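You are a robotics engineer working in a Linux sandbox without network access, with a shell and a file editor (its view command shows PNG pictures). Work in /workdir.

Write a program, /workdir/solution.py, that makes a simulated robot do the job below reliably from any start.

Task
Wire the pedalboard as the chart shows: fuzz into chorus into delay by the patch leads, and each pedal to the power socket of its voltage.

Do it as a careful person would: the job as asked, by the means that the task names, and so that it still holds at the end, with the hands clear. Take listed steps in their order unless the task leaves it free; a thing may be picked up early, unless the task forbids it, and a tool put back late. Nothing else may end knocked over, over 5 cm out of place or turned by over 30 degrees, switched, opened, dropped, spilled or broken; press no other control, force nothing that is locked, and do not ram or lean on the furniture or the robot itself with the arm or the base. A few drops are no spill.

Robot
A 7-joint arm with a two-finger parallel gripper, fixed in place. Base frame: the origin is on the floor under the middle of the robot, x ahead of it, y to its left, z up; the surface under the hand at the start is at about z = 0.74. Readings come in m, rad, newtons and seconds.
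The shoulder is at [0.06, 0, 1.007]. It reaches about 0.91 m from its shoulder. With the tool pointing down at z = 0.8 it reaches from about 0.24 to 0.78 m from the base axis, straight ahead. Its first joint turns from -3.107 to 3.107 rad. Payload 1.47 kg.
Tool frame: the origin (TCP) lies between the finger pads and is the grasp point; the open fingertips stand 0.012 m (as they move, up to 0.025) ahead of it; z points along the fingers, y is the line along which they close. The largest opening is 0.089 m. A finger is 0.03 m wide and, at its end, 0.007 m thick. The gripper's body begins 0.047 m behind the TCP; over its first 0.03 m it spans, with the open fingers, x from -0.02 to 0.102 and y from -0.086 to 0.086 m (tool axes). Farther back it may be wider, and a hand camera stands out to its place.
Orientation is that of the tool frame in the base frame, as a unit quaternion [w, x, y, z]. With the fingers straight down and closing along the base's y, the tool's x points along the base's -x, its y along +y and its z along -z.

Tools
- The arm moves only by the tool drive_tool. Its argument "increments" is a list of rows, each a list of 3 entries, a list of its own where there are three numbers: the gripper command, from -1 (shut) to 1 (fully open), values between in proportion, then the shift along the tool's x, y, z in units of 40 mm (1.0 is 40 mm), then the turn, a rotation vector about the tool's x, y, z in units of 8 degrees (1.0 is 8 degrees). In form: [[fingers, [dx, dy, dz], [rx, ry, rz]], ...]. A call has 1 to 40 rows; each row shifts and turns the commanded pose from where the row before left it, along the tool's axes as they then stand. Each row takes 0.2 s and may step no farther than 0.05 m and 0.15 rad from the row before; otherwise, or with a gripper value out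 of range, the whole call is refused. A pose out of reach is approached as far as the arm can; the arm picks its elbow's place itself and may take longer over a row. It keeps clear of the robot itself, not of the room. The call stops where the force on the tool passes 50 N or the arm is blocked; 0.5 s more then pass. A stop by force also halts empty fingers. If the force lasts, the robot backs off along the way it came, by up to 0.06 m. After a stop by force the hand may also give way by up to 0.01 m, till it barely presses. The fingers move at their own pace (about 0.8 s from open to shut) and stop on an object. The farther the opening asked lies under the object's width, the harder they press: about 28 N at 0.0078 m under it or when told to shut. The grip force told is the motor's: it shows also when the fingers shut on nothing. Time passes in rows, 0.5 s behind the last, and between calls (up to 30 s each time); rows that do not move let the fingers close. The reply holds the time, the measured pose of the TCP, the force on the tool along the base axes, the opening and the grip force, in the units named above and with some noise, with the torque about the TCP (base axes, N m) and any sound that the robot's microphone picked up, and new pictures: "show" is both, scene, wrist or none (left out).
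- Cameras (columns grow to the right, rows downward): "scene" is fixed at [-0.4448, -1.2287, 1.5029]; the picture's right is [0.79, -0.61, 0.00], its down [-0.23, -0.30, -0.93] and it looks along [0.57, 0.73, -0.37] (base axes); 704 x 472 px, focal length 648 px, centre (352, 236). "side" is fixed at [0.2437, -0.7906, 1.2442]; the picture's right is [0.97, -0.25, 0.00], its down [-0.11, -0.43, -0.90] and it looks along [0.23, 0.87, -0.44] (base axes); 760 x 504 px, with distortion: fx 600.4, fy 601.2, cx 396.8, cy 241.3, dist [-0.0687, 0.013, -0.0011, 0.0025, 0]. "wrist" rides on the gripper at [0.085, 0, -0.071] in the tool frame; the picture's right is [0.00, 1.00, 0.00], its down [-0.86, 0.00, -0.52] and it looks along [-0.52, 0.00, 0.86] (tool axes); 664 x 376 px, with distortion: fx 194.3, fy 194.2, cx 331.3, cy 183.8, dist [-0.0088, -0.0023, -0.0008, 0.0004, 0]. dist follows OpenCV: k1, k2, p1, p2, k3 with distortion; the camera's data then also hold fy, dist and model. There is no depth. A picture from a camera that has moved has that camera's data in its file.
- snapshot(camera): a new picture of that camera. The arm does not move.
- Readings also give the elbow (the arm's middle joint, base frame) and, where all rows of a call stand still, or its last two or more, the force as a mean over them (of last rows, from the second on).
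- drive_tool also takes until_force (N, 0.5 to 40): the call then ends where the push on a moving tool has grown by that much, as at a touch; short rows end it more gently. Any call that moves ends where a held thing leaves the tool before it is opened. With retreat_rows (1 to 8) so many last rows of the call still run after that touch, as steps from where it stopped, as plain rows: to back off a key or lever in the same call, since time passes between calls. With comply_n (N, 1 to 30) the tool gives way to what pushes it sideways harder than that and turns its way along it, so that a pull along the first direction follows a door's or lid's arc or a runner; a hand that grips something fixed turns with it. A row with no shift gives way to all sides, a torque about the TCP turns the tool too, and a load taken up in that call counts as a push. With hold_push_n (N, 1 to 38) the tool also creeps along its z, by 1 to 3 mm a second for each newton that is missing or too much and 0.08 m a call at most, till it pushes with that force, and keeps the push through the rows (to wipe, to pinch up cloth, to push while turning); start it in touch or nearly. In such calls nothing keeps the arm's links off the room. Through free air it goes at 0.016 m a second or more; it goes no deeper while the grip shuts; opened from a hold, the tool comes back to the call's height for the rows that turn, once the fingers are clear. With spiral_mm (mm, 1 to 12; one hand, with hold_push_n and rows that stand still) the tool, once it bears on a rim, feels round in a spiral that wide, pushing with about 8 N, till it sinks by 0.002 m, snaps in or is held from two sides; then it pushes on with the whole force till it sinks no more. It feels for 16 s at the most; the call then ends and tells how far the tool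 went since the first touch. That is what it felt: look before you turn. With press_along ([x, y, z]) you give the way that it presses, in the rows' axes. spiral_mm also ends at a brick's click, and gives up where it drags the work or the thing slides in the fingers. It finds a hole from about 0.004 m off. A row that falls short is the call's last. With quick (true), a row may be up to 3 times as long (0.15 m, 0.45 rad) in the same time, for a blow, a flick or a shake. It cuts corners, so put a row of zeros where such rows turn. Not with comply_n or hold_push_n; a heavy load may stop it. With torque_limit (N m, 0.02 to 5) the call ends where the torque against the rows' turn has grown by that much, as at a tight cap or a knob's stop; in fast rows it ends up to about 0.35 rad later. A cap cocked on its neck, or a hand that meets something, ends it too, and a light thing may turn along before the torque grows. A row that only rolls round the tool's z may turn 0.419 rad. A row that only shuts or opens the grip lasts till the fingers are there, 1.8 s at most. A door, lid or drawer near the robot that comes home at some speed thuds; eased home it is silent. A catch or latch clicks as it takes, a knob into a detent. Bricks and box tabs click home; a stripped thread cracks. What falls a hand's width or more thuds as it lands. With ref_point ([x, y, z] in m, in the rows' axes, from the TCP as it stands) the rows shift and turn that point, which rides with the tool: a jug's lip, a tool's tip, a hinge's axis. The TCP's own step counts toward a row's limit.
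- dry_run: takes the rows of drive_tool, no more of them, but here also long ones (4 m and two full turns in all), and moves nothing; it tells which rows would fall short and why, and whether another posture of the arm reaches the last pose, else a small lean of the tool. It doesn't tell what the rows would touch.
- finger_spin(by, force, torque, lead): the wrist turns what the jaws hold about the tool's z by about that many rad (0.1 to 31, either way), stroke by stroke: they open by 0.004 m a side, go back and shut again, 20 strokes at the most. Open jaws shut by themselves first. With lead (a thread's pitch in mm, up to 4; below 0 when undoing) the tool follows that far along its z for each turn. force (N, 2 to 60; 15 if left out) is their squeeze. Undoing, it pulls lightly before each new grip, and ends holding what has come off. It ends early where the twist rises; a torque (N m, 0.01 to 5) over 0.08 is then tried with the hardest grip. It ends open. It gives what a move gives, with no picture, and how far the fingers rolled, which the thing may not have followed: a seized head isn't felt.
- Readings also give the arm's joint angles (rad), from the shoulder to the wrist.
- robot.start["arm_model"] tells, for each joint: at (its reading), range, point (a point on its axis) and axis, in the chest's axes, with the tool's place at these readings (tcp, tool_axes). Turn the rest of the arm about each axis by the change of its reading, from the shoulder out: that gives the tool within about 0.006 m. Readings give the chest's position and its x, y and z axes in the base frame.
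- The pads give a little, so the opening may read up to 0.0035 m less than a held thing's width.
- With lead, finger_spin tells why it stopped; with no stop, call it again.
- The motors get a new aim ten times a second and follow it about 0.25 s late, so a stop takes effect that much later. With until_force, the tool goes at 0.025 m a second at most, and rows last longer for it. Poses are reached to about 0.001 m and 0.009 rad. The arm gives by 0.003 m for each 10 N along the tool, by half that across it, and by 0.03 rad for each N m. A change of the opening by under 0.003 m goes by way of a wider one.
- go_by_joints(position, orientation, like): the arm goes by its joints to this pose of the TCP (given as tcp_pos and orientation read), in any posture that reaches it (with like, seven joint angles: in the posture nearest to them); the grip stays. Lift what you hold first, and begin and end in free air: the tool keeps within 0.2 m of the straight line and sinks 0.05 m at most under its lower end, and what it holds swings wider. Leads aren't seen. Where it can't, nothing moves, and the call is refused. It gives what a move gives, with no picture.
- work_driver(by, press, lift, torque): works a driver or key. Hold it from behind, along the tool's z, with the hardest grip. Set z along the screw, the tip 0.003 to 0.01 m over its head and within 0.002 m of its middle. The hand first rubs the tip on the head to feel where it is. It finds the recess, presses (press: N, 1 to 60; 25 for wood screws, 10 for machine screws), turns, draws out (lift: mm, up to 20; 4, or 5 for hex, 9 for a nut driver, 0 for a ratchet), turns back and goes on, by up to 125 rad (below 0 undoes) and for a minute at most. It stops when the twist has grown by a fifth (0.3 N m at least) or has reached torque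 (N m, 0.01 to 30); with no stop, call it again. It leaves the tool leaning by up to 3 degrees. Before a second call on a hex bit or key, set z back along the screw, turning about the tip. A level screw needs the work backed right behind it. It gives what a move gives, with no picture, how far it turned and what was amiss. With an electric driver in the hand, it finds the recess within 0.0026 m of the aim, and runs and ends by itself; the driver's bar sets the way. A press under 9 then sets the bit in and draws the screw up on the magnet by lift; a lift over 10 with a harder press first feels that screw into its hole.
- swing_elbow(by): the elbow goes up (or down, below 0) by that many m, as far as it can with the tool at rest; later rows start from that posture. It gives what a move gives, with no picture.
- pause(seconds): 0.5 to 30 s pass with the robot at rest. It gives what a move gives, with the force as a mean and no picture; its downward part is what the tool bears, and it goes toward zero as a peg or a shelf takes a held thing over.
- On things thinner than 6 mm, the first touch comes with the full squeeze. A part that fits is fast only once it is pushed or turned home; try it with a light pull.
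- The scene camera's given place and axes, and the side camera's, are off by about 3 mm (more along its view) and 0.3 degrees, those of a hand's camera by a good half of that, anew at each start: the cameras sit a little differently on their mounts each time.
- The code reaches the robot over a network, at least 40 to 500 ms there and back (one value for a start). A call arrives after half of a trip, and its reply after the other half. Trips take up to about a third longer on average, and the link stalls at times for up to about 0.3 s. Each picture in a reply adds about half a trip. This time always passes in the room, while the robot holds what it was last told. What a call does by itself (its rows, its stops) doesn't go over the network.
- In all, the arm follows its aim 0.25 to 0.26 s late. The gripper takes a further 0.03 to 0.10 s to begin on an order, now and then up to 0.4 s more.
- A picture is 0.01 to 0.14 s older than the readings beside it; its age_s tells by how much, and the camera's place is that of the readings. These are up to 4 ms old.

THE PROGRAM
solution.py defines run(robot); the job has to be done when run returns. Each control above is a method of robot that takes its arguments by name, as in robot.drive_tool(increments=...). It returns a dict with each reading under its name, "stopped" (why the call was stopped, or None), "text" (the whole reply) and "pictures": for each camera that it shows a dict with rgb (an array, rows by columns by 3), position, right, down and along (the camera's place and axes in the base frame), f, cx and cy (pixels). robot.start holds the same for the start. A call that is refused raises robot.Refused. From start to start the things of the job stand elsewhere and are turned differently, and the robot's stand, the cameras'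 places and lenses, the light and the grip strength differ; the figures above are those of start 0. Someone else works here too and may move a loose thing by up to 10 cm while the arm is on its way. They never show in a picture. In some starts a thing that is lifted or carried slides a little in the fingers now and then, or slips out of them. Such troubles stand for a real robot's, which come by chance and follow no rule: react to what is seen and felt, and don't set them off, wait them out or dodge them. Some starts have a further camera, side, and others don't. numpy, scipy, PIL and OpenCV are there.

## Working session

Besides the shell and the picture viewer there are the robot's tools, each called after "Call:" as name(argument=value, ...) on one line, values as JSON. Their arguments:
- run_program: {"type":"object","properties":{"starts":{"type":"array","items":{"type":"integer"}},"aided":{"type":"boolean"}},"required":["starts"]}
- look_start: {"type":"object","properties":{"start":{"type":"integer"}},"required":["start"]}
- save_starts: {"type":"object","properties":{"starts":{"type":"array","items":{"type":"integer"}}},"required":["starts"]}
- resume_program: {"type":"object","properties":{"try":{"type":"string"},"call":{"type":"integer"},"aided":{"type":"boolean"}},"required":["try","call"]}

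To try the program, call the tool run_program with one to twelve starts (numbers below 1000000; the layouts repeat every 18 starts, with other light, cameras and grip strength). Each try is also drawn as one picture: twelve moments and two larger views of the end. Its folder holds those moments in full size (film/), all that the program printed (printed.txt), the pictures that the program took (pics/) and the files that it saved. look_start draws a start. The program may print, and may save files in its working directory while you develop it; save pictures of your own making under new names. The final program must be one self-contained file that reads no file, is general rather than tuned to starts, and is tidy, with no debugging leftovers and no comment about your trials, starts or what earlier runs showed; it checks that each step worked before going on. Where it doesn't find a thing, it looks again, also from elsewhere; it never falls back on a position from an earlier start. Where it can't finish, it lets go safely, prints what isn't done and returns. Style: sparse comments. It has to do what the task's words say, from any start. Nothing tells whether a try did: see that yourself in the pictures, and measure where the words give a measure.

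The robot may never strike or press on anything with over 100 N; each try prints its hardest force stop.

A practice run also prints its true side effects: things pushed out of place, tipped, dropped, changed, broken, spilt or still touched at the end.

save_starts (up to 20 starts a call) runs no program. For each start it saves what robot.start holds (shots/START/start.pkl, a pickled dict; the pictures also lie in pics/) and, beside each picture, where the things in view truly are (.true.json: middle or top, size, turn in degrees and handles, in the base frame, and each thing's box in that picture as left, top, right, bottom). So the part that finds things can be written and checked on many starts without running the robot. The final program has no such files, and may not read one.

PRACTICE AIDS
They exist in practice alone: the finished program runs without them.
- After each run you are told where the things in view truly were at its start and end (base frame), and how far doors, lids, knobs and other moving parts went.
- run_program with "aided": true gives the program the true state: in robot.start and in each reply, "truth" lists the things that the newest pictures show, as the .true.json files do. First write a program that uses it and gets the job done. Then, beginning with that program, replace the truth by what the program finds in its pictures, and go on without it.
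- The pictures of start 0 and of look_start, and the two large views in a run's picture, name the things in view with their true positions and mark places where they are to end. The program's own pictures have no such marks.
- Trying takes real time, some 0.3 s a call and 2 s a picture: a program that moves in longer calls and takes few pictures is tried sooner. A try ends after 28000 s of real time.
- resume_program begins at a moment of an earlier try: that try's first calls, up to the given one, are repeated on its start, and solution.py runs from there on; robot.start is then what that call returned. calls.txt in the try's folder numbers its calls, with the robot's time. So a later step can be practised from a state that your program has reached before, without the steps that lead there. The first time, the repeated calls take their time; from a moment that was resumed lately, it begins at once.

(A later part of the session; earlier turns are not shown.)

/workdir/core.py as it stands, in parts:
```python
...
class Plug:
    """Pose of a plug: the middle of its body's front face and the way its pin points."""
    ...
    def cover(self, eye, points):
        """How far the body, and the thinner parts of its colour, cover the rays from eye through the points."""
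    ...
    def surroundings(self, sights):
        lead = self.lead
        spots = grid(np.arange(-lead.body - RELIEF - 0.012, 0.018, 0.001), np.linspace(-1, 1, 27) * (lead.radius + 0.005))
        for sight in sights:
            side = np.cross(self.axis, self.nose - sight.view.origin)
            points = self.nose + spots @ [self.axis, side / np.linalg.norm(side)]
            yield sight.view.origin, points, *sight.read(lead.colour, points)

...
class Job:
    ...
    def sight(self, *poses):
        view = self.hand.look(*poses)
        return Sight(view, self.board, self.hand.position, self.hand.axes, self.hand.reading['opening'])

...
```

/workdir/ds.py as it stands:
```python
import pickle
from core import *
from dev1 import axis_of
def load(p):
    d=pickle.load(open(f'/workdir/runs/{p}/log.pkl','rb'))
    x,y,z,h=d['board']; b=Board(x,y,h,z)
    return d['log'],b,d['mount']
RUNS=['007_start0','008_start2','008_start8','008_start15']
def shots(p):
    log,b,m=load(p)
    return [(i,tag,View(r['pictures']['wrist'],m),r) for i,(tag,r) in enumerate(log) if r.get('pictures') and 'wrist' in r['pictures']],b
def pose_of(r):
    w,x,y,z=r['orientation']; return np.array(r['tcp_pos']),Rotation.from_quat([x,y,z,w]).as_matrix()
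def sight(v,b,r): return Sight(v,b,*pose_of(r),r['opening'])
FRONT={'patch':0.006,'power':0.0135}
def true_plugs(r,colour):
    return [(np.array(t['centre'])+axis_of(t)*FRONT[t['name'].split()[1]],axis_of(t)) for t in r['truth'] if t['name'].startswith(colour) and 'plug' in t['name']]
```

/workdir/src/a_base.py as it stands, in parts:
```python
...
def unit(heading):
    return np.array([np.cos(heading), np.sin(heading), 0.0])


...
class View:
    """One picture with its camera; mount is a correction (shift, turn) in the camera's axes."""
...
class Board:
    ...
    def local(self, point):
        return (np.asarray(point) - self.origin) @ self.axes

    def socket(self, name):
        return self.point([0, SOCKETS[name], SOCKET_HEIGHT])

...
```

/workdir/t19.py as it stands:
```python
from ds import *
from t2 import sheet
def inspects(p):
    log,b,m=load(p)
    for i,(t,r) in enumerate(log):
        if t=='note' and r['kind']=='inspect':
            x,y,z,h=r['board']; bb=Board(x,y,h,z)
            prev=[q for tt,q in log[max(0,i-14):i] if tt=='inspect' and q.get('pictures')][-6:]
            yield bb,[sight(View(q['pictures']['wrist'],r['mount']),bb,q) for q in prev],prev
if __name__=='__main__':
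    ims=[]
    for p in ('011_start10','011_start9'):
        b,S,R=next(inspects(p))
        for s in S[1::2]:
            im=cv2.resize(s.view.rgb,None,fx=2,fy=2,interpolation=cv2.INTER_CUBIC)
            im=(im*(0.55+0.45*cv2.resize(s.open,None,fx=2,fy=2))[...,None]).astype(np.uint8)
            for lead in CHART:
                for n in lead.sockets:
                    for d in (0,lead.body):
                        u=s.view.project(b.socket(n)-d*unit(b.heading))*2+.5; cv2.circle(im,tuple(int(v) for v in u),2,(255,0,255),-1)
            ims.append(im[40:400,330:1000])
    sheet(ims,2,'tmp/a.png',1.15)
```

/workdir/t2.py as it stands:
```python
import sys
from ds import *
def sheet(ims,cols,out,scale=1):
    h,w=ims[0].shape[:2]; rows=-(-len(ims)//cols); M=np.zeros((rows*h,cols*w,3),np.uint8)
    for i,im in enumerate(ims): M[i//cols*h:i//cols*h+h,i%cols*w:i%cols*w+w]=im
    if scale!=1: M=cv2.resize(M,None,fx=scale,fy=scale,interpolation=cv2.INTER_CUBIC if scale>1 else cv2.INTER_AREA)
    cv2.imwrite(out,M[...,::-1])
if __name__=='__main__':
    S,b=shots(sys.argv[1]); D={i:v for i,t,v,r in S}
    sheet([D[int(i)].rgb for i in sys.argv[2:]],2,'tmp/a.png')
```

View /workdir/tmp/a.png

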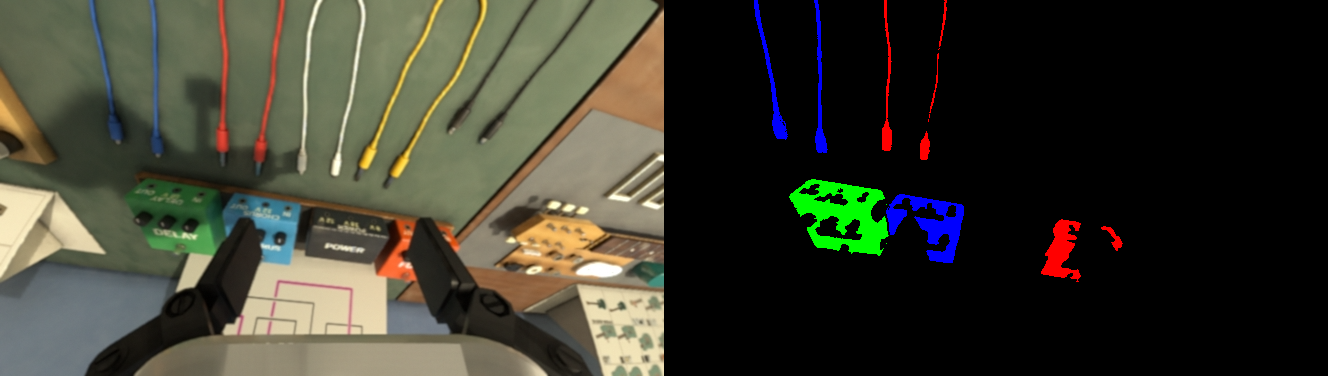

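```bash
cd /workdir; cat > t20.py <<'E'
from t19 import *
def measure(lead,name,board,sights,mode):
    sights=[s for s in sights if abs(board.local(s.view.origin)[1]-SOCKETS[name])<0.12]
    def plug(gap): return Plug(lead,board.socket(name)-gap*unit(board.heading),board.heading)
    patches=list(plug(0.0).surroundings(sights))
    gaps=np.arange(-0.004,0.013,0.001); E=[]
    for g in gaps:
        E.append(sum((((np.maximum(*plug(g).cover(eye,pts))-own)**2)*known).sum() for eye,pts,own,known in patches))
    cov=[(np.maximum(*plug(0.0).cover(eye,pts))*known,own) for eye,pts,own,known in patches]
    n=sum(c.sum() for c,o in cov)
    return gaps[np.argmin(E)],sum((c*o).sum() for c,o in cov)/max(n,30),n
def old(p):
    log,b,m=load(p); prev=[q for t,q in log if t=='inspect' and q.get('pictures')][-6:]
    return b,[sight(View(q['pictures']['wrist'],m),b,q) for q in prev],prev
for p in ['011_start6','011_start9','011_start10','011_start11','009_start0','009_start2','009_start15','010_start1','010_start3','010_start4','010_start5']:
    b,S,R=next(inspects(p)) if p[:3]=='011' else old(p)
    out=[]
    for lead in CHART:
        T=[t for r in R for t in true_plugs(r,lead.colour)]
        for n in lead.sockets:
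            d=min((b.local(t[0])-b.local(b.socket(n)) for t in T),key=np.linalg.norm)*1000
            g,pr,cnt=measure(lead,n,b,S,0)
            out.append('%s%2.0f/%.2f'%('' if np.linalg.norm(d)<2.5 else '[%.0f]'%np.linalg.norm(d),g*1000,pr))
    print(p[2:],' | '.join(out))
E
python3 t20.py
```

```text
1_start6  0/0.84 |  0/0.85 | -1/0.86 | -1/0.85 | -1/0.77 |  0/0.79 | -4/0.68 | -2/0.65 |  2/0.80 |  2/0.79
1_start9 -1/0.73 | -1/0.78 | -1/0.86 | -1/0.86 | -1/0.76 | -1/0.73 | -1/0.73 | -1/0.77 |  2/0.88 |  0/0.77
1_start10 -1/0.81 | -1/0.82 |  0/0.83 |  0/0.83 |  1/0.73 |  1/0.82 | -3/0.63 |  0/0.69 |  4/0.86 |  1/0.86
1_start11 -1/0.85 | -1/0.85 | -1/0.87 | -1/0.87 |  0/0.84 | -1/0.83 | -1/0.70 | -1/0.75 |  2/0.89 |  1/0.87
9_start0  0/0.91 |  0/0.86 | [9] 9/0.94 |  0/0.88 | -1/0.83 |  0/0.84 | [60]-4/0.00 | [98]-4/0.00 |  2/0.86 |  1/0.88
9_start2 -1/0.88 | -1/0.88 | -1/0.86 | -1/0.87 | -1/0.77 | -1/0.83 | -2/0.71 | -1/0.73 |  1/0.85 |  0/0.88
9_start15  0/0.90 |  0/0.89 | -1/0.86 | -1/0.87 | -1/0.82 | -1/0.84 | -2/0.71 | -2/0.70 |  1/0.86 |  0/0.86
0_start1 [111]-4/0.00 |  0/0.88 | [21]12/0.89 |  0/0.88 | [113]-4/0.00 | [123]-4/0.00 | [4] 3/0.81 |  0/0.79 |  1/0.80 |  1/0.84
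0_start3 [167]-4/0.00 |  0/0.87 | [24]12/0.72 | [22]12/0.98 |  1/0.87 | [8] 5/0.37 | [3] 0/0.58 |  0/0.63 | [6] 6/0.48 |  3/0.70
0_start4 [144]-4/0.00 |  0/0.87 | [61]-4/0.00 |  0/0.86 | [3] 3/0.62 | [9] 0/0.47 | -3/0.68 | [5] 5/0.77 | [5] 6/0.78 |  1/0.82
0_start5 [20]12/0.95 | [135]-4/0.00 | [25]12/0.77 | [10]10/0.95 |  0/0.84 | [4] 4/0.86 | [102]-4/0.00 | [33]-4/0.04 | [84]-4/0.00 |  3/0.77
```

```bash
cd /workdir; ls; wc -l src/*; cat src/a_base.py src/b_board.py
```

```text
__pycache__
an1.py
ba0.py
build.sh
cam0.py
core.py
dev1.py
dev2.py
dev3.py
dev4.py
ds.py
ed.py
lib0.py
mont.py
pics
runs
shots
solution.py
src
src_v1
start0
t1.py
t10.py
t11.py
t12.py
t13.py
t14.py
t15.py
t16.py
t17.py
t18.py
t19.py
t2.py
t20.py
t3.py
t4.py
t5.py
t6.py
t7.py
t8.py
t9.py
t_kin.py
t_spot.py
tmp
truthtab.py
  154 src/a_base.py
  107 src/b_board.py
  302 src/c_leads.py
  146 src/d_hand.py
  393 src/e_job.py
 1102 total
"""Wires the pedalboard: two patch leads and three power leads, guided by the hand camera."""
from typing import NamedTuple

import cv2
import numpy as np
from scipy import ndimage
from scipy.optimize import least_squares
from scipy.spatial.transform import Rotation
from scipy.special import expit

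UP = np.array([0.0, 0.0, 1.0])
BENCH = 0.74

# Board axes: x into the sockets, y to the left, origin on the bench under the middle of the socket row.
SOCKETS = {
    'fuzz IN': 0.2375, 'fuzz 9V': 0.2025, 'fuzz OUT': 0.1675,
    'power 9V': 0.1055, 'power 18V': 0.0655, 'power 12V': 0.0255,
    'chorus IN': -0.0375, 'chorus 12V': -0.0725, 'chorus OUT': -0.1075,
    'delay IN': -0.1675, 'delay 18V': -0.2025, 'delay OUT': -0.2375,
}
SOCKET_HEIGHT = 0.038
PEDAL_HEIGHT = 0.066
PEDAL_DEPTH = 0.118
LEDGE = 0.013
PEDAL_HUES = {0.2025: 13, -0.0725: 197, -0.2025: 122}

FINGER_REACH = 0.025
FULL_OPENING = 0.089
PLAY = 0.0045
GRIP_BEHIND = 0.02
TETHER = 0.31
SPRING_BACK = 0.025
OFF_IMAGE = -999.0
SHOULDER = np.array([0.06, 0.0])
MAST = np.array([-0.13, 0.165])


class Lead(NamedTuple):
    colour: str
    sockets: tuple
    radius: float
    body: float
    pin: float
    cable: float


PATCH = dict(radius=0.007, body=0.032, pin=0.030, cable=0.0025)
POWER = dict(radius=0.006, body=0.0265, pin=0.0095, cable=0.00175)
RELIEF = 0.010
CHART = [
    Lead('yellow', ('fuzz OUT', 'chorus IN'), **PATCH),
    Lead('red', ('chorus OUT', 'delay IN'), **PATCH),
    Lead('white', ('chorus 12V', 'power 12V'), **POWER),
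    Lead('black', ('fuzz 9V', 'power 9V'), **POWER),
    Lead('blue', ('delay 18V', 'power 18V'), **POWER),
]


class Setback(Exception):
    """A step did not work out."""


def unit(heading):
    return np.array([np.cos(heading), np.sin(heading), 0.0])


def bearing(point):
    return np.arctan2(point[1], point[0] - SHOULDER[0])


def wrap(angle):
    return (angle + np.pi) % (2 * np.pi) - np.pi


def ramp(x, low, high):
    return np.clip((x - low) / (high - low), 0, 1)


def blur(image, sigma):
    return cv2.GaussianBlur(image, (0, 0), sigma)


def grow(image, reach):
    return cv2.dilate(image, np.ones((2 * reach + 1,) * 2, np.uint8))


def spin(rotvec):
    return cv2.Rodrigues(np.asarray(rotvec, float))[0]


def rotvec(matrix):
    return Rotation.from_matrix(matrix).as_rotvec()


def attitude(heading, pitch=0.0):
    """Tool axes: fingers down, the camera facing along heading, the fingertips swung ahead by pitch."""
    return spin(heading * UP) @ spin([0, -pitch, 0]) @ np.diag([-1.0, 1.0, -1.0])


class View:
    """One picture with its camera; mount is a correction (shift, turn) in the camera's axes."""

    def __init__(self, picture, mount=np.zeros(6)):
        self.picture = picture
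        self.rgb = np.ascontiguousarray(picture['rgb'][..., :3])
        u, _, vt = np.linalg.svd(np.array([picture['right'], picture['down'], picture['along']], float))
        self.axes = spin(mount[3:]) @ u @ vt
        self.origin = np.array(picture['position'], float) - mount[:3] @ self.axes
        self.focal = np.array([picture['f'], picture.get('fy', picture['f'])], float)
        self.centre = np.array([picture['cx'], picture['cy']], float)
        self.dist = np.array(picture.get('dist', np.zeros(5)), float)

    def project(self, points):
        q = (np.asarray(points) - self.origin) @ self.axes.T
        depth = np.maximum(q[..., 2], 1e-6)
        x, y = np.clip(q[..., 0] / depth, -2.2, 2.2), np.clip(q[..., 1] / depth, -2.2, 2.2)
        k1, k2, p1, p2, k3 = self.dist
        r2 = x * x + y * y
        gain = 1 + r2 * (k1 + r2 * (k2 + r2 * k3))
        u = x * gain + 2 * p1 * x * y + p2 * (r2 + 2 * x * x)
        v = y * gain + p1 * (r2 + 2 * y * y) + 2 * p2 * x * y
        return np.where(q[..., 2:] > 0.01, np.stack([u, v], -1) * self.focal + self.centre, OFF_IMAGE)

    def sample(self, image, points, blank=0.0, order=cv2.INTER_LINEAR):
        uv = self.project(points).astype(np.float32)
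        flat = uv.reshape(-1, uv.shape[-2], 2)
        out = cv2.remap(image, flat, None, order, borderMode=cv2.BORDER_CONSTANT, borderValue=[blank] * 4)
        return out.reshape(uv.shape[:-1] + image.shape[2:])


class Board:
    def __init__(self, x, y, heading, bench=BENCH):
        self.origin = np.array([x, y, bench])
        self.heading = heading
        self.axes = spin(heading * UP)

    def point(self, local):
        return np.asarray(local, float) @ self.axes.T + self.origin

    def local(self, point):
        return (np.asarray(point) - self.origin) @ self.axes

    def socket(self, name):
        return self.point([0, SOCKETS[name], SOCKET_HEIGHT])

    def moved(self, ahead, left, turn, up=0.0):
        x, y, z = self.point([ahead, left, up])
        return Board(x, y, self.heading + turn, z)


def grid(*axes):
    return np.stack(np.meshgrid(*axes, indexing='ij'), -1)


def spot_board(views):
    """Rough pose of the board from the three coloured pedals, or None."""
    cell = 0.005
    ticks = np.arange(-1.1, 1.1, cell)
    plane = grid(ticks, ticks, [BENCH + PEDAL_HEIGHT - 0.005])[:, :, 0]
    cover = {side: 0 for side in PEDAL_HUES}
    for view in views:
        hue, sat, val = cv2.split(cv2.cvtColor(view.rgb.astype(np.float32) / 255, cv2.COLOR_RGB2HSV))
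        for side, own in PEDAL_HUES.items():
            off = np.abs((hue - own + 180) % 360 - 180)
            warm = own < 60
            mask = (off < (9 if warm else 22)) & (sat > (0.7 if warm else 0.42)) & (val > 0.08)
            flat = view.sample(mask.astype(np.float32), plane)
            patch = blur(flat, 0.03 / cell) - 0.5 * blur(flat, 0.09 / cell)
            cover[side] = cover[side] + np.maximum(patch, 0) / len(views)
    best = (0.0, None)
    for heading in np.radians(np.arange(-180, 180, 2)):
        score = 1.0
        for side, image in cover.items():
            dx, dy, _ = (unit(heading) * PEDAL_DEPTH / 4 + unit(heading + np.pi / 2) * side) / cell
            score = score * cv2.warpAffine(image, np.float32([[1, 0, -dy], [0, 1, -dx]]), image.shape)
        score *= plane[..., :2] @ unit(heading)[:2] > 0.3
        i, j = np.unravel_index(score.argmax(), score.shape)
        if score[i, j] > best[0]:
            best = (score[i, j], Board(ticks[i], ticks[j], heading))
    return best[1] if best[0] ** (1 / 3) > 0.15 else None


class RingMap:
    """How ring-like the plane of the socket faces looks around each point, in one view."""
    CELL = 0.0005
    RADIUS = 0.0068

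    def __init__(self, view, board, span):
        self.view, self.board = view, board
        self.ys = np.arange(-0.245 - span - self.RADIUS, 0.245 + span + self.RADIUS, self.CELL)
        self.zs = SOCKET_HEIGHT + np.arange(-span - self.RADIUS, span + self.RADIUS, self.CELL)
        points = board.point(grid([0.0], self.ys, self.zs)[0])
        image = np.log(np.maximum(view.sample(view.rgb.astype(np.float32), points, order=cv2.INTER_CUBIC), 0) + 8)
        reach = int(self.RADIUS / self.CELL)
        radius = np.hypot(*np.mgrid[-reach:reach + 1, -reach:reach + 1])
        disc = (radius <= reach).astype(np.float32)
        level = cv2.filter2D(image, -1, disc) ** 2 / disc.sum()
        total = cv2.filter2D(image * image, -1, disc) - level
        radial = -level
        for inner in np.arange(0, reach, 1.5):
            ring = disc * ((radius >= inner) & (radius < inner + 1.5))
            radial += cv2.filter2D(image, -1, ring) ** 2 / ring.sum()
        inside = cv2.erode(view.sample(np.ones(view.rgb.shape[:2], np.float32), points), disc.astype(np.uint8))
        self.score = radial.sum(-1) / (total.sum(-1) + 0.004 * disc.sum()) * (inside > 0.99)

    def index(self, points):
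        eye, local = self.board.local(self.view.origin), self.board.local(points)
        hit = eye + (local - eye) * (eye[0] / (eye[0] - local[..., :1]))
        return np.stack([hit[..., 1] - self.ys[0], hit[..., 2] - self.zs[0]]) / self.CELL

    def peak(self, point, reach):
        """Pixel of the ring's centre near a point, or None."""
        i, j = np.round(self.index(point)).astype(int)
        n = int(reach / self.CELL) + 1
        if min(i, j) < n or i + n >= len(self.ys) or j + n >= len(self.zs):
            return None
        window = self.score[i - n:i + n + 1, j - n:j + n + 1]
        a, b = np.unravel_index(window.argmax(), window.shape)
        if window[a, b] < 0.55 or min(a, b) == 0 or max(a, b) == 2 * n:
            return None
        fine = [0.5 * (lo - hi) / min(lo - 2 * mid + hi, -1e-6)
                for lo, mid, hi in (window[a - 1:a + 2, b], window[a, b - 1:b + 2])]
        local = [0, self.ys[i - n + a] + fine[0] * self.CELL, self.zs[j - n + b] + fine[1] * self.CELL]
        return self.view.project(self.board.point(local))


def match_sockets(views, board, span=0.03):
    """Slides and turns the socket row to where the views show its rings."""
    maps = [RingMap(view, board, span + 0.02) for view in views]
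    shifts = np.arange(-span, span, 0.0015)
    poses = grid(shifts, shifts, np.radians(np.arange(-7, 7, 0.4))).reshape(-1, 3)
    along = np.array(list(SOCKETS.values()))
    local = np.stack([poses[:, :1] - along * np.sin(poses[:, 2:]), poses[:, 1:2] + along * np.cos(poses[:, 2:]),
                      np.full((len(poses), len(along)), SOCKET_HEIGHT)], -1)
    points = board.point(local)
    votes = sum(ndimage.map_coordinates(ndimage.maximum_filter(m.score, 5) ** 3, m.index(points), order=1) for m in maps)
    return board.moved(*poses[votes.sum(1).argmax()])


def sight_sockets(view, board, reach):
    rings = RingMap(view, board, reach + 0.002)
    found = {name: rings.peak(board.socket(name), reach) for name in SOCKETS}
    return {name: pixel for name, pixel in found.items() if pixel is not None}


def fit_board(views, sightings, board, mount=None, slack=0.02):
    """Best board pose for the sighted sockets; with no mount given, the camera's mount is fitted too."""
    def unpack(x):
        return board.moved(*x[:3], x[3] * (mount is None)), (x[4:] if mount is None else mount)

    def misses(x):
        trial, offset = unpack(x)
        return np.concatenate([View(view.picture, offset).project([trial.socket(name) for name in seen]) - list(seen.values())
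                               for view, seen in zip(views, sightings) if seen])

    spread = np.array([slack, slack, slack * 2, 0.001] + [0.002] * 3 + [0.003] * 3)
    fit = least_squares(lambda x: np.r_[misses(x).ravel(), 0.15 * x / spread], np.zeros(10),
                        loss='cauchy', f_scale=0.4, x_scale=1e-3)
    return *unpack(fit.x), np.linalg.norm(misses(fit.x), axis=1)
```

```bash
cd /workdir; cat src/c_leads.py
```

```text
class Sight:
    """A picture of the hand camera, sorted into the colours of the leads as they compare with the mat."""

    def __init__(self, view, board, tcp, axes, opening):
        self.view = view
        half = opening / 2
        finger = [(0.016, half + 0.009, 0.027), (0.016, half + 0.018, -0.014), (0.02, half + 0.03, -0.028),
                  (0.02, 0.1, -0.045), (0.03, 0.1, -0.06)]
        outline = np.array(finger + [(x, -y, z) for x, y, z in finger[::-1]])
        self.clear = 1 - self.mask([view.project(tcp + outline @ axes.T)])
        strips = np.linspace(-0.275, 0.275, 23)
        blocks = [view.project(board.point(grid(xs, strips[i:i + 2], zs))).reshape(-1, 2) for i in range(22)
                  for xs, zs in (([0.0, 0.15, 0.4], [0.0, PEDAL_HEIGHT + 0.003]), ([-LEDGE, 0.0], [0.0, 0.017]))]
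        blocks = [block[block[:, 0] != OFF_IMAGE].astype(np.float32) for block in blocks]
        self.open = self.clear * (1 - self.mask([cv2.convexHull(block) for block in blocks if len(block)]))

        logs = np.log(cv2.GaussianBlur(view.rgb.astype(np.float32), (0, 0), 0.6) + 6)
        tint = np.dstack([logs[..., 0] - logs[..., 1], logs[..., 2] - logs[..., 1], logs.mean(-1)])
        mat = board.point(grid(np.arange(-0.28, -0.02, 0.005), np.arange(-0.3, 0.27, 0.005), [0.0])[:, :, 0])
        level = np.median(view.sample(tint, mat)[view.sample(self.open, mat) > 0.99], 0)
        red, blue, light = cv2.split(tint - level)
        self.bare = ramp(np.hypot(red, blue), 0.13, 0.07) * self.open
        self.open *= blur(self.bare, 12) > 0.15 * blur(self.open, 12)
        light = light - 0.8 * blur(light * (self.bare + 1e-3), 6) / blur(self.bare + 1e-3, 6)
        grey = (ramp(red + blue, 0.06, 0.15) * ramp(red, -0.01, 0.04) * ramp(red, 0.42, 0.28)
                * ramp(blue, -0.03, 0.03) * ramp(blue, 0.26, 0.17))
        self.colours = {
            'yellow': ramp(-blue, 0.35, 0.8) * ramp(red, 0.75, 0.55),
            'red': ramp(red, 0.35, 0.8) * ramp(-blue, 0.3, 0.15),
            'blue': ramp(blue, 0.2, 0.45) * ramp(red, 0.15, 0.0),
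        }
        self.colours['white'] = grey * ramp(light, 0.2, 0.5) * (1 - self.others('white'))
        dark = grey * ramp(light, 0.45, 0.2) * (1 - self.others('black'))
        self.colours['black'] = ramp(blur(dark, 0.8), 0.1, 0.6)

    def mask(self, polygons):
        image = np.zeros(self.view.rgb.shape[:2], np.float32)
        for polygon in polygons:
            cv2.fillPoly(image, [np.round(polygon).astype(np.int32)], 1.0)
        return image

    def others(self, colour):
        return np.max([image if name == 'black' else grow(image, 1)
                       for name, image in self.colours.items() if name != colour], 0)

    def read(self, colour, points):
        """How much of that colour shows toward the points, and how far nothing else stands in the way."""
        own = self.colours[colour]
        both = self.view.sample(np.dstack([own, self.open * np.maximum(1 - self.others(colour), own)]), points)
        return both[..., 0], both[..., 1]


class Plug:
    """Pose of a plug: the middle of its body's front face and the way its pin points."""

    def __init__(self, lead, nose, heading, rise=0.0):
        self.lead, self.nose, self.heading, self.rise = lead, np.array(nose, float), heading, rise
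        self.axis = unit(heading) * np.cos(rise) + UP * np.sin(rise)
        self.middle = self.nose - self.axis * lead.body / 2

    def cover(self, eye, points):
        """How far the body, and the thinner parts of its colour, cover the rays from eye through the points."""
        ray, offset = points - eye, eye - self.nose
        along = ray @ self.axis
        across, aside = ray - along[..., None] * self.axis, offset - (offset @ self.axis) * self.axis
        speed = np.linalg.norm(across, axis=-1)
        nearest = -(across @ aside) / speed ** 2
        miss = np.linalg.norm(aside + nearest[..., None] * across, axis=-1)
        station = offset @ self.axis + nearest * along

        def tube(rear, front, radius):
            chord = np.abs(along) / speed * np.sqrt(np.maximum(radius ** 2 - miss ** 2, 1e-7))
            return expit(np.min([radius - miss, station + chord - rear, front - station + chord], 0) / 0.0005)

        lead = self.lead
        taper = np.interp(station, [-lead.body - RELIEF, -lead.body], [1.2 * lead.cable, 0.6 * lead.radius])
        rest = tube(-0.1, -0.01, taper)
        if lead.colour == 'black':  # the metal pin looks much like this plug
            rest = np.maximum(rest, tube(-0.01, lead.pin, 0.0028))
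        return tube(-lead.body, 0, lead.radius), rest

    def surroundings(self, sights):
        lead = self.lead
        spots = grid(np.arange(-lead.body - RELIEF - 0.012, 0.018, 0.001), np.linspace(-1, 1, 27) * (lead.radius + 0.005))
        for sight in sights:
            side = np.cross(self.axis, self.nose - sight.view.origin)
            points = self.nose + spots @ [self.axis, side / np.linalg.norm(side)]
            yield sight.view.origin, points, *sight.read(lead.colour, points)

    def likeness(self, sights):
        """Near 1 if the sights show a plug right here, near 0 if they don't."""
        shown, seen = np.zeros(3), np.zeros(3)
        for eye, points, own, known in self.surroundings(sights):
            body, rest = self.cover(eye, points)
            zones = np.array([body * (1 - rest), rest * (1 - body), 1 - np.maximum(body, rest)])
            shown += (zones * known * own).sum((1, 2))
            seen += (zones * known).sum((1, 2))
        return float(shown / np.maximum(seen, [100, 40, 200]) @ [0.75, 0.25, -1.0])

    def fitted(self, sights, bench):
        """The pose nearby that best matches the outlines in the sights."""
        def pose(x):
            return Plug(self.lead, self.nose + x[:3], self.heading + x[3], self.rise + x[4])

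        def misses(x):
            plug = pose(x)
            flat = [(plug.nose[2] - bench - self.lead.radius) / 0.0015, plug.rise / 0.05]
            return np.concatenate([flat] + [((np.maximum(*plug.cover(eye, points)) - own) * known).ravel()
                                            for eye, points, own, known in patches])

        patches = list(self.surroundings(sights))
        return pose(least_squares(misses, np.zeros(5), x_scale=[0.002] * 3 + [0.1] * 2, ftol=1e-3, max_nfev=15).x)


def is_home(lead, name, board, sights):
    """Whether the sights show a plug of this lead all the way in that socket."""
    sights = [sight for sight in sights if abs(board.local(sight.view.origin)[1] - SOCKETS[name]) < 0.12]
    gaps = np.arange(-0.002, lead.pin, 0.001)
    scores = [Plug(lead, board.socket(name) - gap * unit(board.heading), board.heading).likeness(sights) for gap in gaps]
    DEBUG.setdefault('gaps', {})[name] = gaps[np.argmax(scores)], max(scores)
    return max(scores) > 0.5 and gaps[np.argmax(scores)] < 0.0035


class Plan:
    """What a few sights show of the mat before the board, as rasters in the board's axes."""
    CELL = 0.0015
    XS = np.arange(-0.30, 0.03, CELL)
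    YS = np.arange(-0.42, 0.38, CELL)

    def __init__(self, board, sights):
        self.board, self.sights = board, sights
        bare = np.max([sight.view.sample(sight.bare, self.layer(0.0)) for sight in sights], 0)
        self.off_mat = grow(1 - grow(bare, 8), 8) > 0.5
        self.inland = (grow(self.off_mat.astype(np.uint8), 5) == 0) | (self.XS > -0.06)[:, None]

    def layer(self, height):
        return self.board.point(grid(self.XS, self.YS, [height])[:, :, 0])

    def at(self, raster, points):
        local = self.board.local(points)
        index = [(local[..., 0] - self.XS[0]) / self.CELL, (local[..., 1] - self.YS[0]) / self.CELL]
        return ndimage.map_coordinates(raster.astype(np.float32), index, order=1, mode='nearest')

    def evidence(self, lead, height):
        """From -1 where the lead is not at this height to 1 where it is; 0 where that can't be seen."""
        points = self.layer(height)
        readings = [sight.read(lead.colour, points) for sight in self.sights]
        return sum((2 * own - 1) * known for own, known in readings) / np.maximum(sum(k for _, k in readings), 1)

    def plugs(self, lead):
        """The plugs of a lead that lie on the mat, the plainest first."""
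        evidence, bench = self.evidence(lead, lead.radius), self.board.origin[2]
        ticks = np.arange(-24, 25) * self.CELL
        headings = np.radians(np.arange(-180, 180, 10))
        scores = []
        for heading in headings:
            along, across, _ = np.moveaxis(grid(ticks, ticks, [0])[:, :, 0] @ spin(heading * UP), -1, 0)
            ahead, aside = along - lead.body / 2, np.abs(across)
            body = (ahead < 0) & (ahead > -lead.body) & (aside < lead.radius)
            tail = (ahead < -lead.body) & (along > -0.034) & (aside < 0.004)
            halo = (ahead < 0.009) & (along > -0.034) & (aside < lead.radius + 0.006) & ~body & ~tail
            kernel = 0.42 * body / body.sum() + 0.08 * tail / tail.sum() - 0.5 * halo / halo.sum()
            scores.append(cv2.filter2D(evidence, -1, kernel, borderType=cv2.BORDER_CONSTANT))
        best = np.max(scores, 0) * self.inland
        found = []
        for i, j in sorted(np.argwhere((best == grow(best, 5)) & (best > 0.4)), key=lambda p: -best[tuple(p)])[:5]:
            middle = self.board.point([self.XS[i], self.YS[j], lead.radius])
            heading = self.board.heading + headings[np.argmax([score[i, j] for score in scores])]
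            for way in (heading, heading + np.pi):
                plug = Plug(lead, middle + unit(way) * lead.body / 2, way).fitted(self.sights, bench)
                found.append((plug.likeness(self.sights), plug))
        plugs = []
        for likeness, plug in sorted(found, key=lambda pair: -pair[0]):
            plug.like = likeness
            if likeness > DEBUG.get('like', 0.5) and all(np.linalg.norm(p.middle - plug.middle) > 0.011 for p in plugs):
                plugs.append(plug.fitted(self.sights, bench)); plugs[-1].like = likeness
        return plugs

    def trace(self, plug):
        """Points 4 mm apart along the cable behind a plug, as far as it lies on the mat."""
        evidence = blur(np.maximum(self.evidence(plug.lead, plug.lead.cable), self.evidence(plug.lead, 0.006)), 0.7)
        points, heading = [plug.nose - plug.axis * (plug.lead.body + RELIEF)], plug.heading + np.pi
        for step in range(42):
            kink, bend = grid(np.linspace(-0.25, 0.25, 11), np.linspace(-0.16, 0.16, 9)).reshape(-1, 2).T
            ways = heading + kink[:, None] + bend[:, None] * np.arange(7)
            arcs = points[-1] + 0.004 * np.cumsum(np.stack([np.cos(ways), np.sin(ways), 0 * ways], -1), 1)
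            scores = self.at(evidence, arcs).mean(1) - 0.5 * np.abs(kink) - 0.7 * np.abs(bend)
            pick = scores.argmax()
            if scores[pick] < -0.15:
                break
            points.append(arcs[pick, 0])
            heading = ways[pick, 0]
        return np.array(points)

    def strands(self, lead):
        """Places and headings of straight bits of a lead's cable that lie on the mat."""
        evidence = self.evidence(lead, lead.cable)
        ticks = np.arange(-11, 12) * self.CELL
        headings = np.radians(np.arange(-80, 81, 10))
        scores = []
        for heading in headings:
            along, aside, _ = np.abs(np.moveaxis(grid(ticks, ticks, [0])[:, :, 0] @ spin(heading * UP), -1, 0))
            core, flanks = (along < 0.014) & (aside < 0.0015), (along < 0.014) & (abs(aside - 0.006) < 0.002)
            scores.append(cv2.filter2D(evidence, -1, 0.5 * core / core.sum() - 0.5 * flanks / flanks.sum()))
        best = np.max(scores, 0) * self.inland
        return [(self.board.point([self.XS[i], self.YS[j], lead.cable]),
                 self.board.heading + headings[np.argmax([score[i, j] for score in scores])])
                for i, j in np.argwhere((best == grow(best, 3)) & (best > 0.5))]


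class Grip(NamedTuple):
    """A place to take hold of a lead: on the body of a plug, or on the cable behind it."""
    plug: Plug
    spot: np.ndarray
    heading: float
    behind: float
    cost: float

    @property
    def on_body(self):
        return self.behind < self.plug.lead.body + RELIEF

    @property
    def radius(self):
        return self.plug.lead.radius if self.on_body else self.plug.lead.cable


class Clutter:
    """What is in the fingers' way: the lead itself, other leads lying flat, and all that stands higher."""

    def __init__(self, plan, lead, filled):
        self.plan, self.board, self.lead = plan, plan.board, lead
        unseen, own = 128, 1 << CHART.index(lead)
        coded = []
        for sight in plan.sights:
            bits = sum((grow(blur(sight.colours[each.colour], 0.6), 1) > 0.6) << i for i, each in enumerate(CHART))
            coded.append(np.where(sight.open > 0, bits, unseen).astype(np.uint8))
        low = high = 0
        for height in np.arange(0.003, 0.05, 0.0035):
            points, once, twice, solid = plan.layer(height), 0, 0, True
            for sight, image in zip(plan.sights, coded):
                bits = sight.view.sample(image, points, unseen, cv2.INTER_NEAREST)
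                once, twice, solid = once | bits, twice | once & bits, solid & (bits > 0)
            low, high = (low | twice * solid, high) if height < 0.016 else (low, high | twice * solid)
        xs, ys = np.moveaxis(grid(plan.XS, plan.YS), -1, 0)
        tall = (high & (unseen - 1 - own) > 0) | (xs > -LEDGE)
        for name, other in filled.items():
            tall |= (xs > -other.body - RELIEF - 0.012) & (np.abs(ys - SOCKETS[name]) < 0.010)
        self.own = (low | high) & own > 0
        self.others = np.maximum(2.0 * (low & (unseen - 1 - own) > 0), 6.0 * grow((tall | plan.off_mat).astype(np.uint8), 2))

    def crowding(self, spots, heading, radius, margin=0):
        """How badly fingers around something of this radius would be hindered at each spot."""
        foot = grid(np.linspace(-0.015, 0.015, 11), np.linspace(-1, 1, 21) * (radius + PLAY + 0.008), [0.0]).reshape(-1, 3)
        points = np.asarray(spots)[..., None, :] + foot @ spin(heading * UP).T
        own = self.plan.at(self.own, points[..., np.abs(foot[:, 1]) > radius + 0.0045, :])
        turn = heading - self.board.heading
        overhang = self.board.local(spots)[..., 0] + 0.058 * abs(np.sin(turn)) + 0.015 * abs(np.cos(turn))
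        return self.plan.at(grow(self.others, margin), points).mean(-1) + 3 * own.mean(-1) + 2 * ramp(overhang, -0.006, 0.004)

    def grips(self, plug):
        lead = self.lead
        for extra in (0.0, 0.004, 0.011):
            spot = plug.nose - (GRIP_BEHIND + extra) * plug.axis
            yield Grip(plug, spot, plug.heading, GRIP_BEHIND + extra, self.crowding(spot, plug.heading, lead.radius) + 15 * extra)
        cable = self.plan.trace(plug)
        for i in range(3, len(cable) - 4):
            ahead, here, behind = cable[max(i - 4, 0)], cable[i], cable[i + 4]
            spot, heading = (ahead + 2 * here + behind) / 4, np.arctan2(*(ahead - behind)[1::-1])
            bend = np.linalg.norm(spot - here)
            yield Grip(plug, spot, heading, lead.body + RELIEF + 0.004 * i,
                       self.crowding(spot, heading, lead.cable) + 0.45 + 0.012 * i + 60 * max(bend - 0.001, 0))

    def blind_grips(self, place):
        """Grips on the cable, for drawing out a plug that is hidden near that place."""
        for spot, heading in self.plan.strands(self.lead):
            apart = max(np.linalg.norm((spot - place)[:2]), 0.06)
            yield Grip(Plug(self.lead, spot + apart * unit(heading), heading), spot, heading, apart,
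                       self.crowding(spot, heading, self.lead.cable) + 5 * apart)

    def resting_place(self, grip, turns, anchor):
        """Where to take a grip, and by which of the turns, so that the plug comes to lie in the clear."""
        moves = grid(np.arange(-0.11, 0.041, 0.01), np.arange(-0.1, 0.101, 0.01), [0.0]).reshape(-1, 3) @ self.board.axes.T
        spots, length = grip.spot + moves, np.linalg.norm(moves, axis=1)
        kept = moves if grip.on_body else moves * (1 - SPRING_BACK / np.maximum(length, SPRING_BACK))[:, None]
        options = []
        for turn in turns:
            heading = grip.plug.heading + turn
            holds = grip.spot + kept + spin(turn * UP) @ (grip.plug.nose - GRIP_BEHIND * grip.plug.axis - grip.spot)
            tips = holds + unit(heading) * (GRIP_BEHIND + self.lead.pin)
            cost = (self.crowding(holds, heading, self.lead.radius, 5) + self.crowding(holds, heading, self.lead.radius)
                    + 0.2 * self.plan.at(grow(self.others, 3), tips) + 1.5 * length
                    + 0.5 * abs(wrap(heading - bearing(grip.spot))) + 20 * np.maximum(-0.15 - self.board.local(holds)[:, 0], 0)
                    + 50 * np.maximum(-0.28 - self.board.local(spots)[:, 0], 0))
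            if not grip.on_body:
                cost += 15 * np.maximum(moves @ unit(grip.heading) + 0.045, 0) + 0.4 * sum(
                    self.crowding(grip.spot + share * moves, grip.heading + share * turn, grip.radius) for share in (0.5, 1.0))
            if anchor is not None:
                tether = max(TETHER - grip.behind, np.linalg.norm(grip.spot - anchor))
                cost += 40 * np.maximum(np.linalg.norm(spots - anchor, axis=1) - tether, 0)
            options.append((cost.min(), spots[cost.argmin()], turn))
        return min(options, key=lambda option: option[0])[1:]
```

```bash
cd /workdir; cat src/d_hand.py
```

```text
class Arm:
    """Kinematics, used to choose a posture in which the wrist has room to turn."""

    def __init__(self, start):
        model, chest = start['arm_model'], np.array(start['chest position'])
        self.zero, self.limits = np.array(model['at']), np.array(model['range'])
        self.points, self.axes = np.array(model['point']) + chest, np.array(model['axis'])
        self.tcp, self.tool = np.array(model['tcp']) + chest, np.array(model['tool_axes']).T

    def forward(self, joints):
        turn, shift, places = np.eye(3), np.zeros(3), []
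        for point, axis, angle in zip(self.points, self.axes, joints - self.zero):
            places.append(turn @ point + shift)
            turn = turn @ spin(axis * angle)
            shift = places[-1] - turn @ point
        return turn @ self.tcp + shift, turn @ self.tool, places

    def swivel(self, joints):
        """How far the elbow is swung to the left of straight up."""
        places = self.forward(joints)[2]
        reach, elbow = places[5] - places[1], places[3] - places[1]
        left = np.cross(UP, reach)
        return np.arctan2(elbow @ left, elbow @ np.cross(reach, left) / np.linalg.norm(reach))

    def solve(self, position, axes, swivel, side):
        """Joints for a pose, the last one unwound from its stop on that side; None if there are none."""
        def miss(joints):
            tcp, tool, _ = self.forward(joints)
            return np.r_[tcp - position, 0.2 * rotvec(axes.T @ tool), 0.1 * (self.swivel(joints) - swivel)]

        lean = np.sign(swivel)
        twist = wrap(np.arctan2(-axes[1, 0], -axes[0, 0]) - bearing(position))
        seed = [bearing(position) + 0.8 * lean, 0.8, -1.1 * lean, 1.8, 0.6 * lean, 1.1, side * np.pi - 0.5 * lean - twist]
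        fit = least_squares(miss, seed, method='lm', xtol=1e-4, max_nfev=300)
        elbow, shoulder = self.forward(fit.x)[2][3][:2], self.points[1][:2]
        upper_arm = shoulder + np.linspace(0, 1, 6)[:, None] * (elbow - shoulder)
        clear = np.linalg.norm(upper_arm - MAST, axis=1).min() > 0.145
        free = np.all((fit.x > self.limits[:, 0] + 0.12) & (fit.x < self.limits[:, 1] - 0.12))
        return fit.x if fit.cost < 1e-6 and clear and free else None

    def postures(self, poses):
        """Every (swivel, side) that serves all the poses, the plainest first."""
        for swivel in np.radians([35, 50, 65, 80]):
            for side in (-1, 1):
                if all(self.solve(*pose, side * swivel, side) is not None for pose in poses):
                    yield side * swivel, side


class Hand:
    def __init__(self, robot):
        self.robot, self.reading = robot, robot.start
        self.arm = Arm(robot.start)
        self.command = float(np.clip(2 * robot.start['opening'] / FULL_OPENING - 1, -1, 1))
        self.mount = np.zeros(6)
        self.snapped = False

    @property
    def position(self):
        return np.array(self.reading['tcp_pos'], float)

    @property
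    def axes(self):
        w, x, y, z = self.reading['orientation']
        return Rotation.from_quat([x, y, z, w]).as_matrix()

    @property
    def force(self):
        return np.array(self.reading.get('mean force', self.reading['wrist_force']), float)

    def rows(self, poses, pace):
        rows, here, facing = [], self.position, self.axes
        for position, axes in poses:
            shift, turn = position - here, rotvec(facing.T @ axes)
            n = int(max(np.linalg.norm(shift) / pace, np.linalg.norm(turn) / min(0.13, max(5 * pace, 0.02)))) + 1
            for i in range(n):
                step = (facing @ spin(turn * i / n)).T @ shift / n
                rows.append([self.command, (step / 0.04).tolist(), (turn / n / np.radians(8)).tolist()])
            here, facing = position, axes
        return rows

    def drive(self, rows, **options):
        for first in range(0, len(rows), 40):
            self.reading = self.robot.drive_tool(increments=rows[first:first + 40], **options)
            self.snapped |= 'snap' in str(self.reading.get('heard'))
            if self.reading['stopped']:
                return False
        return True

    def rest(self, count):
        return [[self.command, [0, 0, 0], [0, 0, 0]]] * count

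    def travel(self, *poses, pace=0.04, **options):
        """Straight lines through the poses; tells whether the hand got there unhindered."""
        return self.drive(self.rows(poses, pace), **options)

    def settle(self, position, axes, within):
        for attempt in range(4):
            if np.linalg.norm(self.position - position) < within and np.linalg.norm(rotvec(self.axes.T @ axes)) < 0.007:
                break
            self.drive(self.rows([(position, axes)], 0.02) + self.rest(1))

    def set_opening(self, opening):
        self.command = 2 * opening / FULL_OPENING - 1

    def fingers(self, opening):
        self.set_opening(opening)
        self.drive(self.rest(1))

    def look(self, *poses):
        """A picture of the hand camera, after going through the poses."""
        rows = self.rows(poses, 0.04) + self.rest(2)
        self.drive(rows[:-40])
        if not self.drive(rows[-40:], show='wrist'):
            self.drive(self.rest(2), show='wrist')
        return View(self.reading['pictures']['wrist'], self.mount)

    @property
    def side(self):
        return 1 if self.reading['joint angles'][6] > 0 else -1

    def prepare(self, poses, clearings):
        """Takes up a posture that serves all the poses; it is changed high up, at one of the clearings."""
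        joints = np.array(self.reading['joint angles'])
        now = self.arm.swivel(joints)
        same = self.arm.solve(self.position, self.axes, now, self.side)
        if same is not None and np.abs(same - joints).max() < 0.3 and now * self.side > 0.35:
            if all(self.arm.solve(*pose, now, self.side) is not None for pose in poses):
                return
        for swivel, side in self.arm.postures(poses):
            for position in clearings:
                axes = attitude(bearing(position) + 0.2 * side)
                like = self.arm.solve(position, axes, swivel, side)
                if like is None:
                    continue
                raised = np.r_[self.position[:2], max(self.position[2], position[2] - 0.1)]
                self.travel((raised, self.axes), (position, attitude(bearing(position) + 0.2 * self.side)))
                try:
                    self.reading = self.robot.go_by_joints(
                        position=position.tolist(), like=like.tolist(),
                        orientation=Rotation.from_matrix(axes).as_quat()[[3, 0, 1, 2]].tolist())
                    return
                except self.robot.Refused:
                    continue
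        raise Setback('no posture of the arm serves')
```

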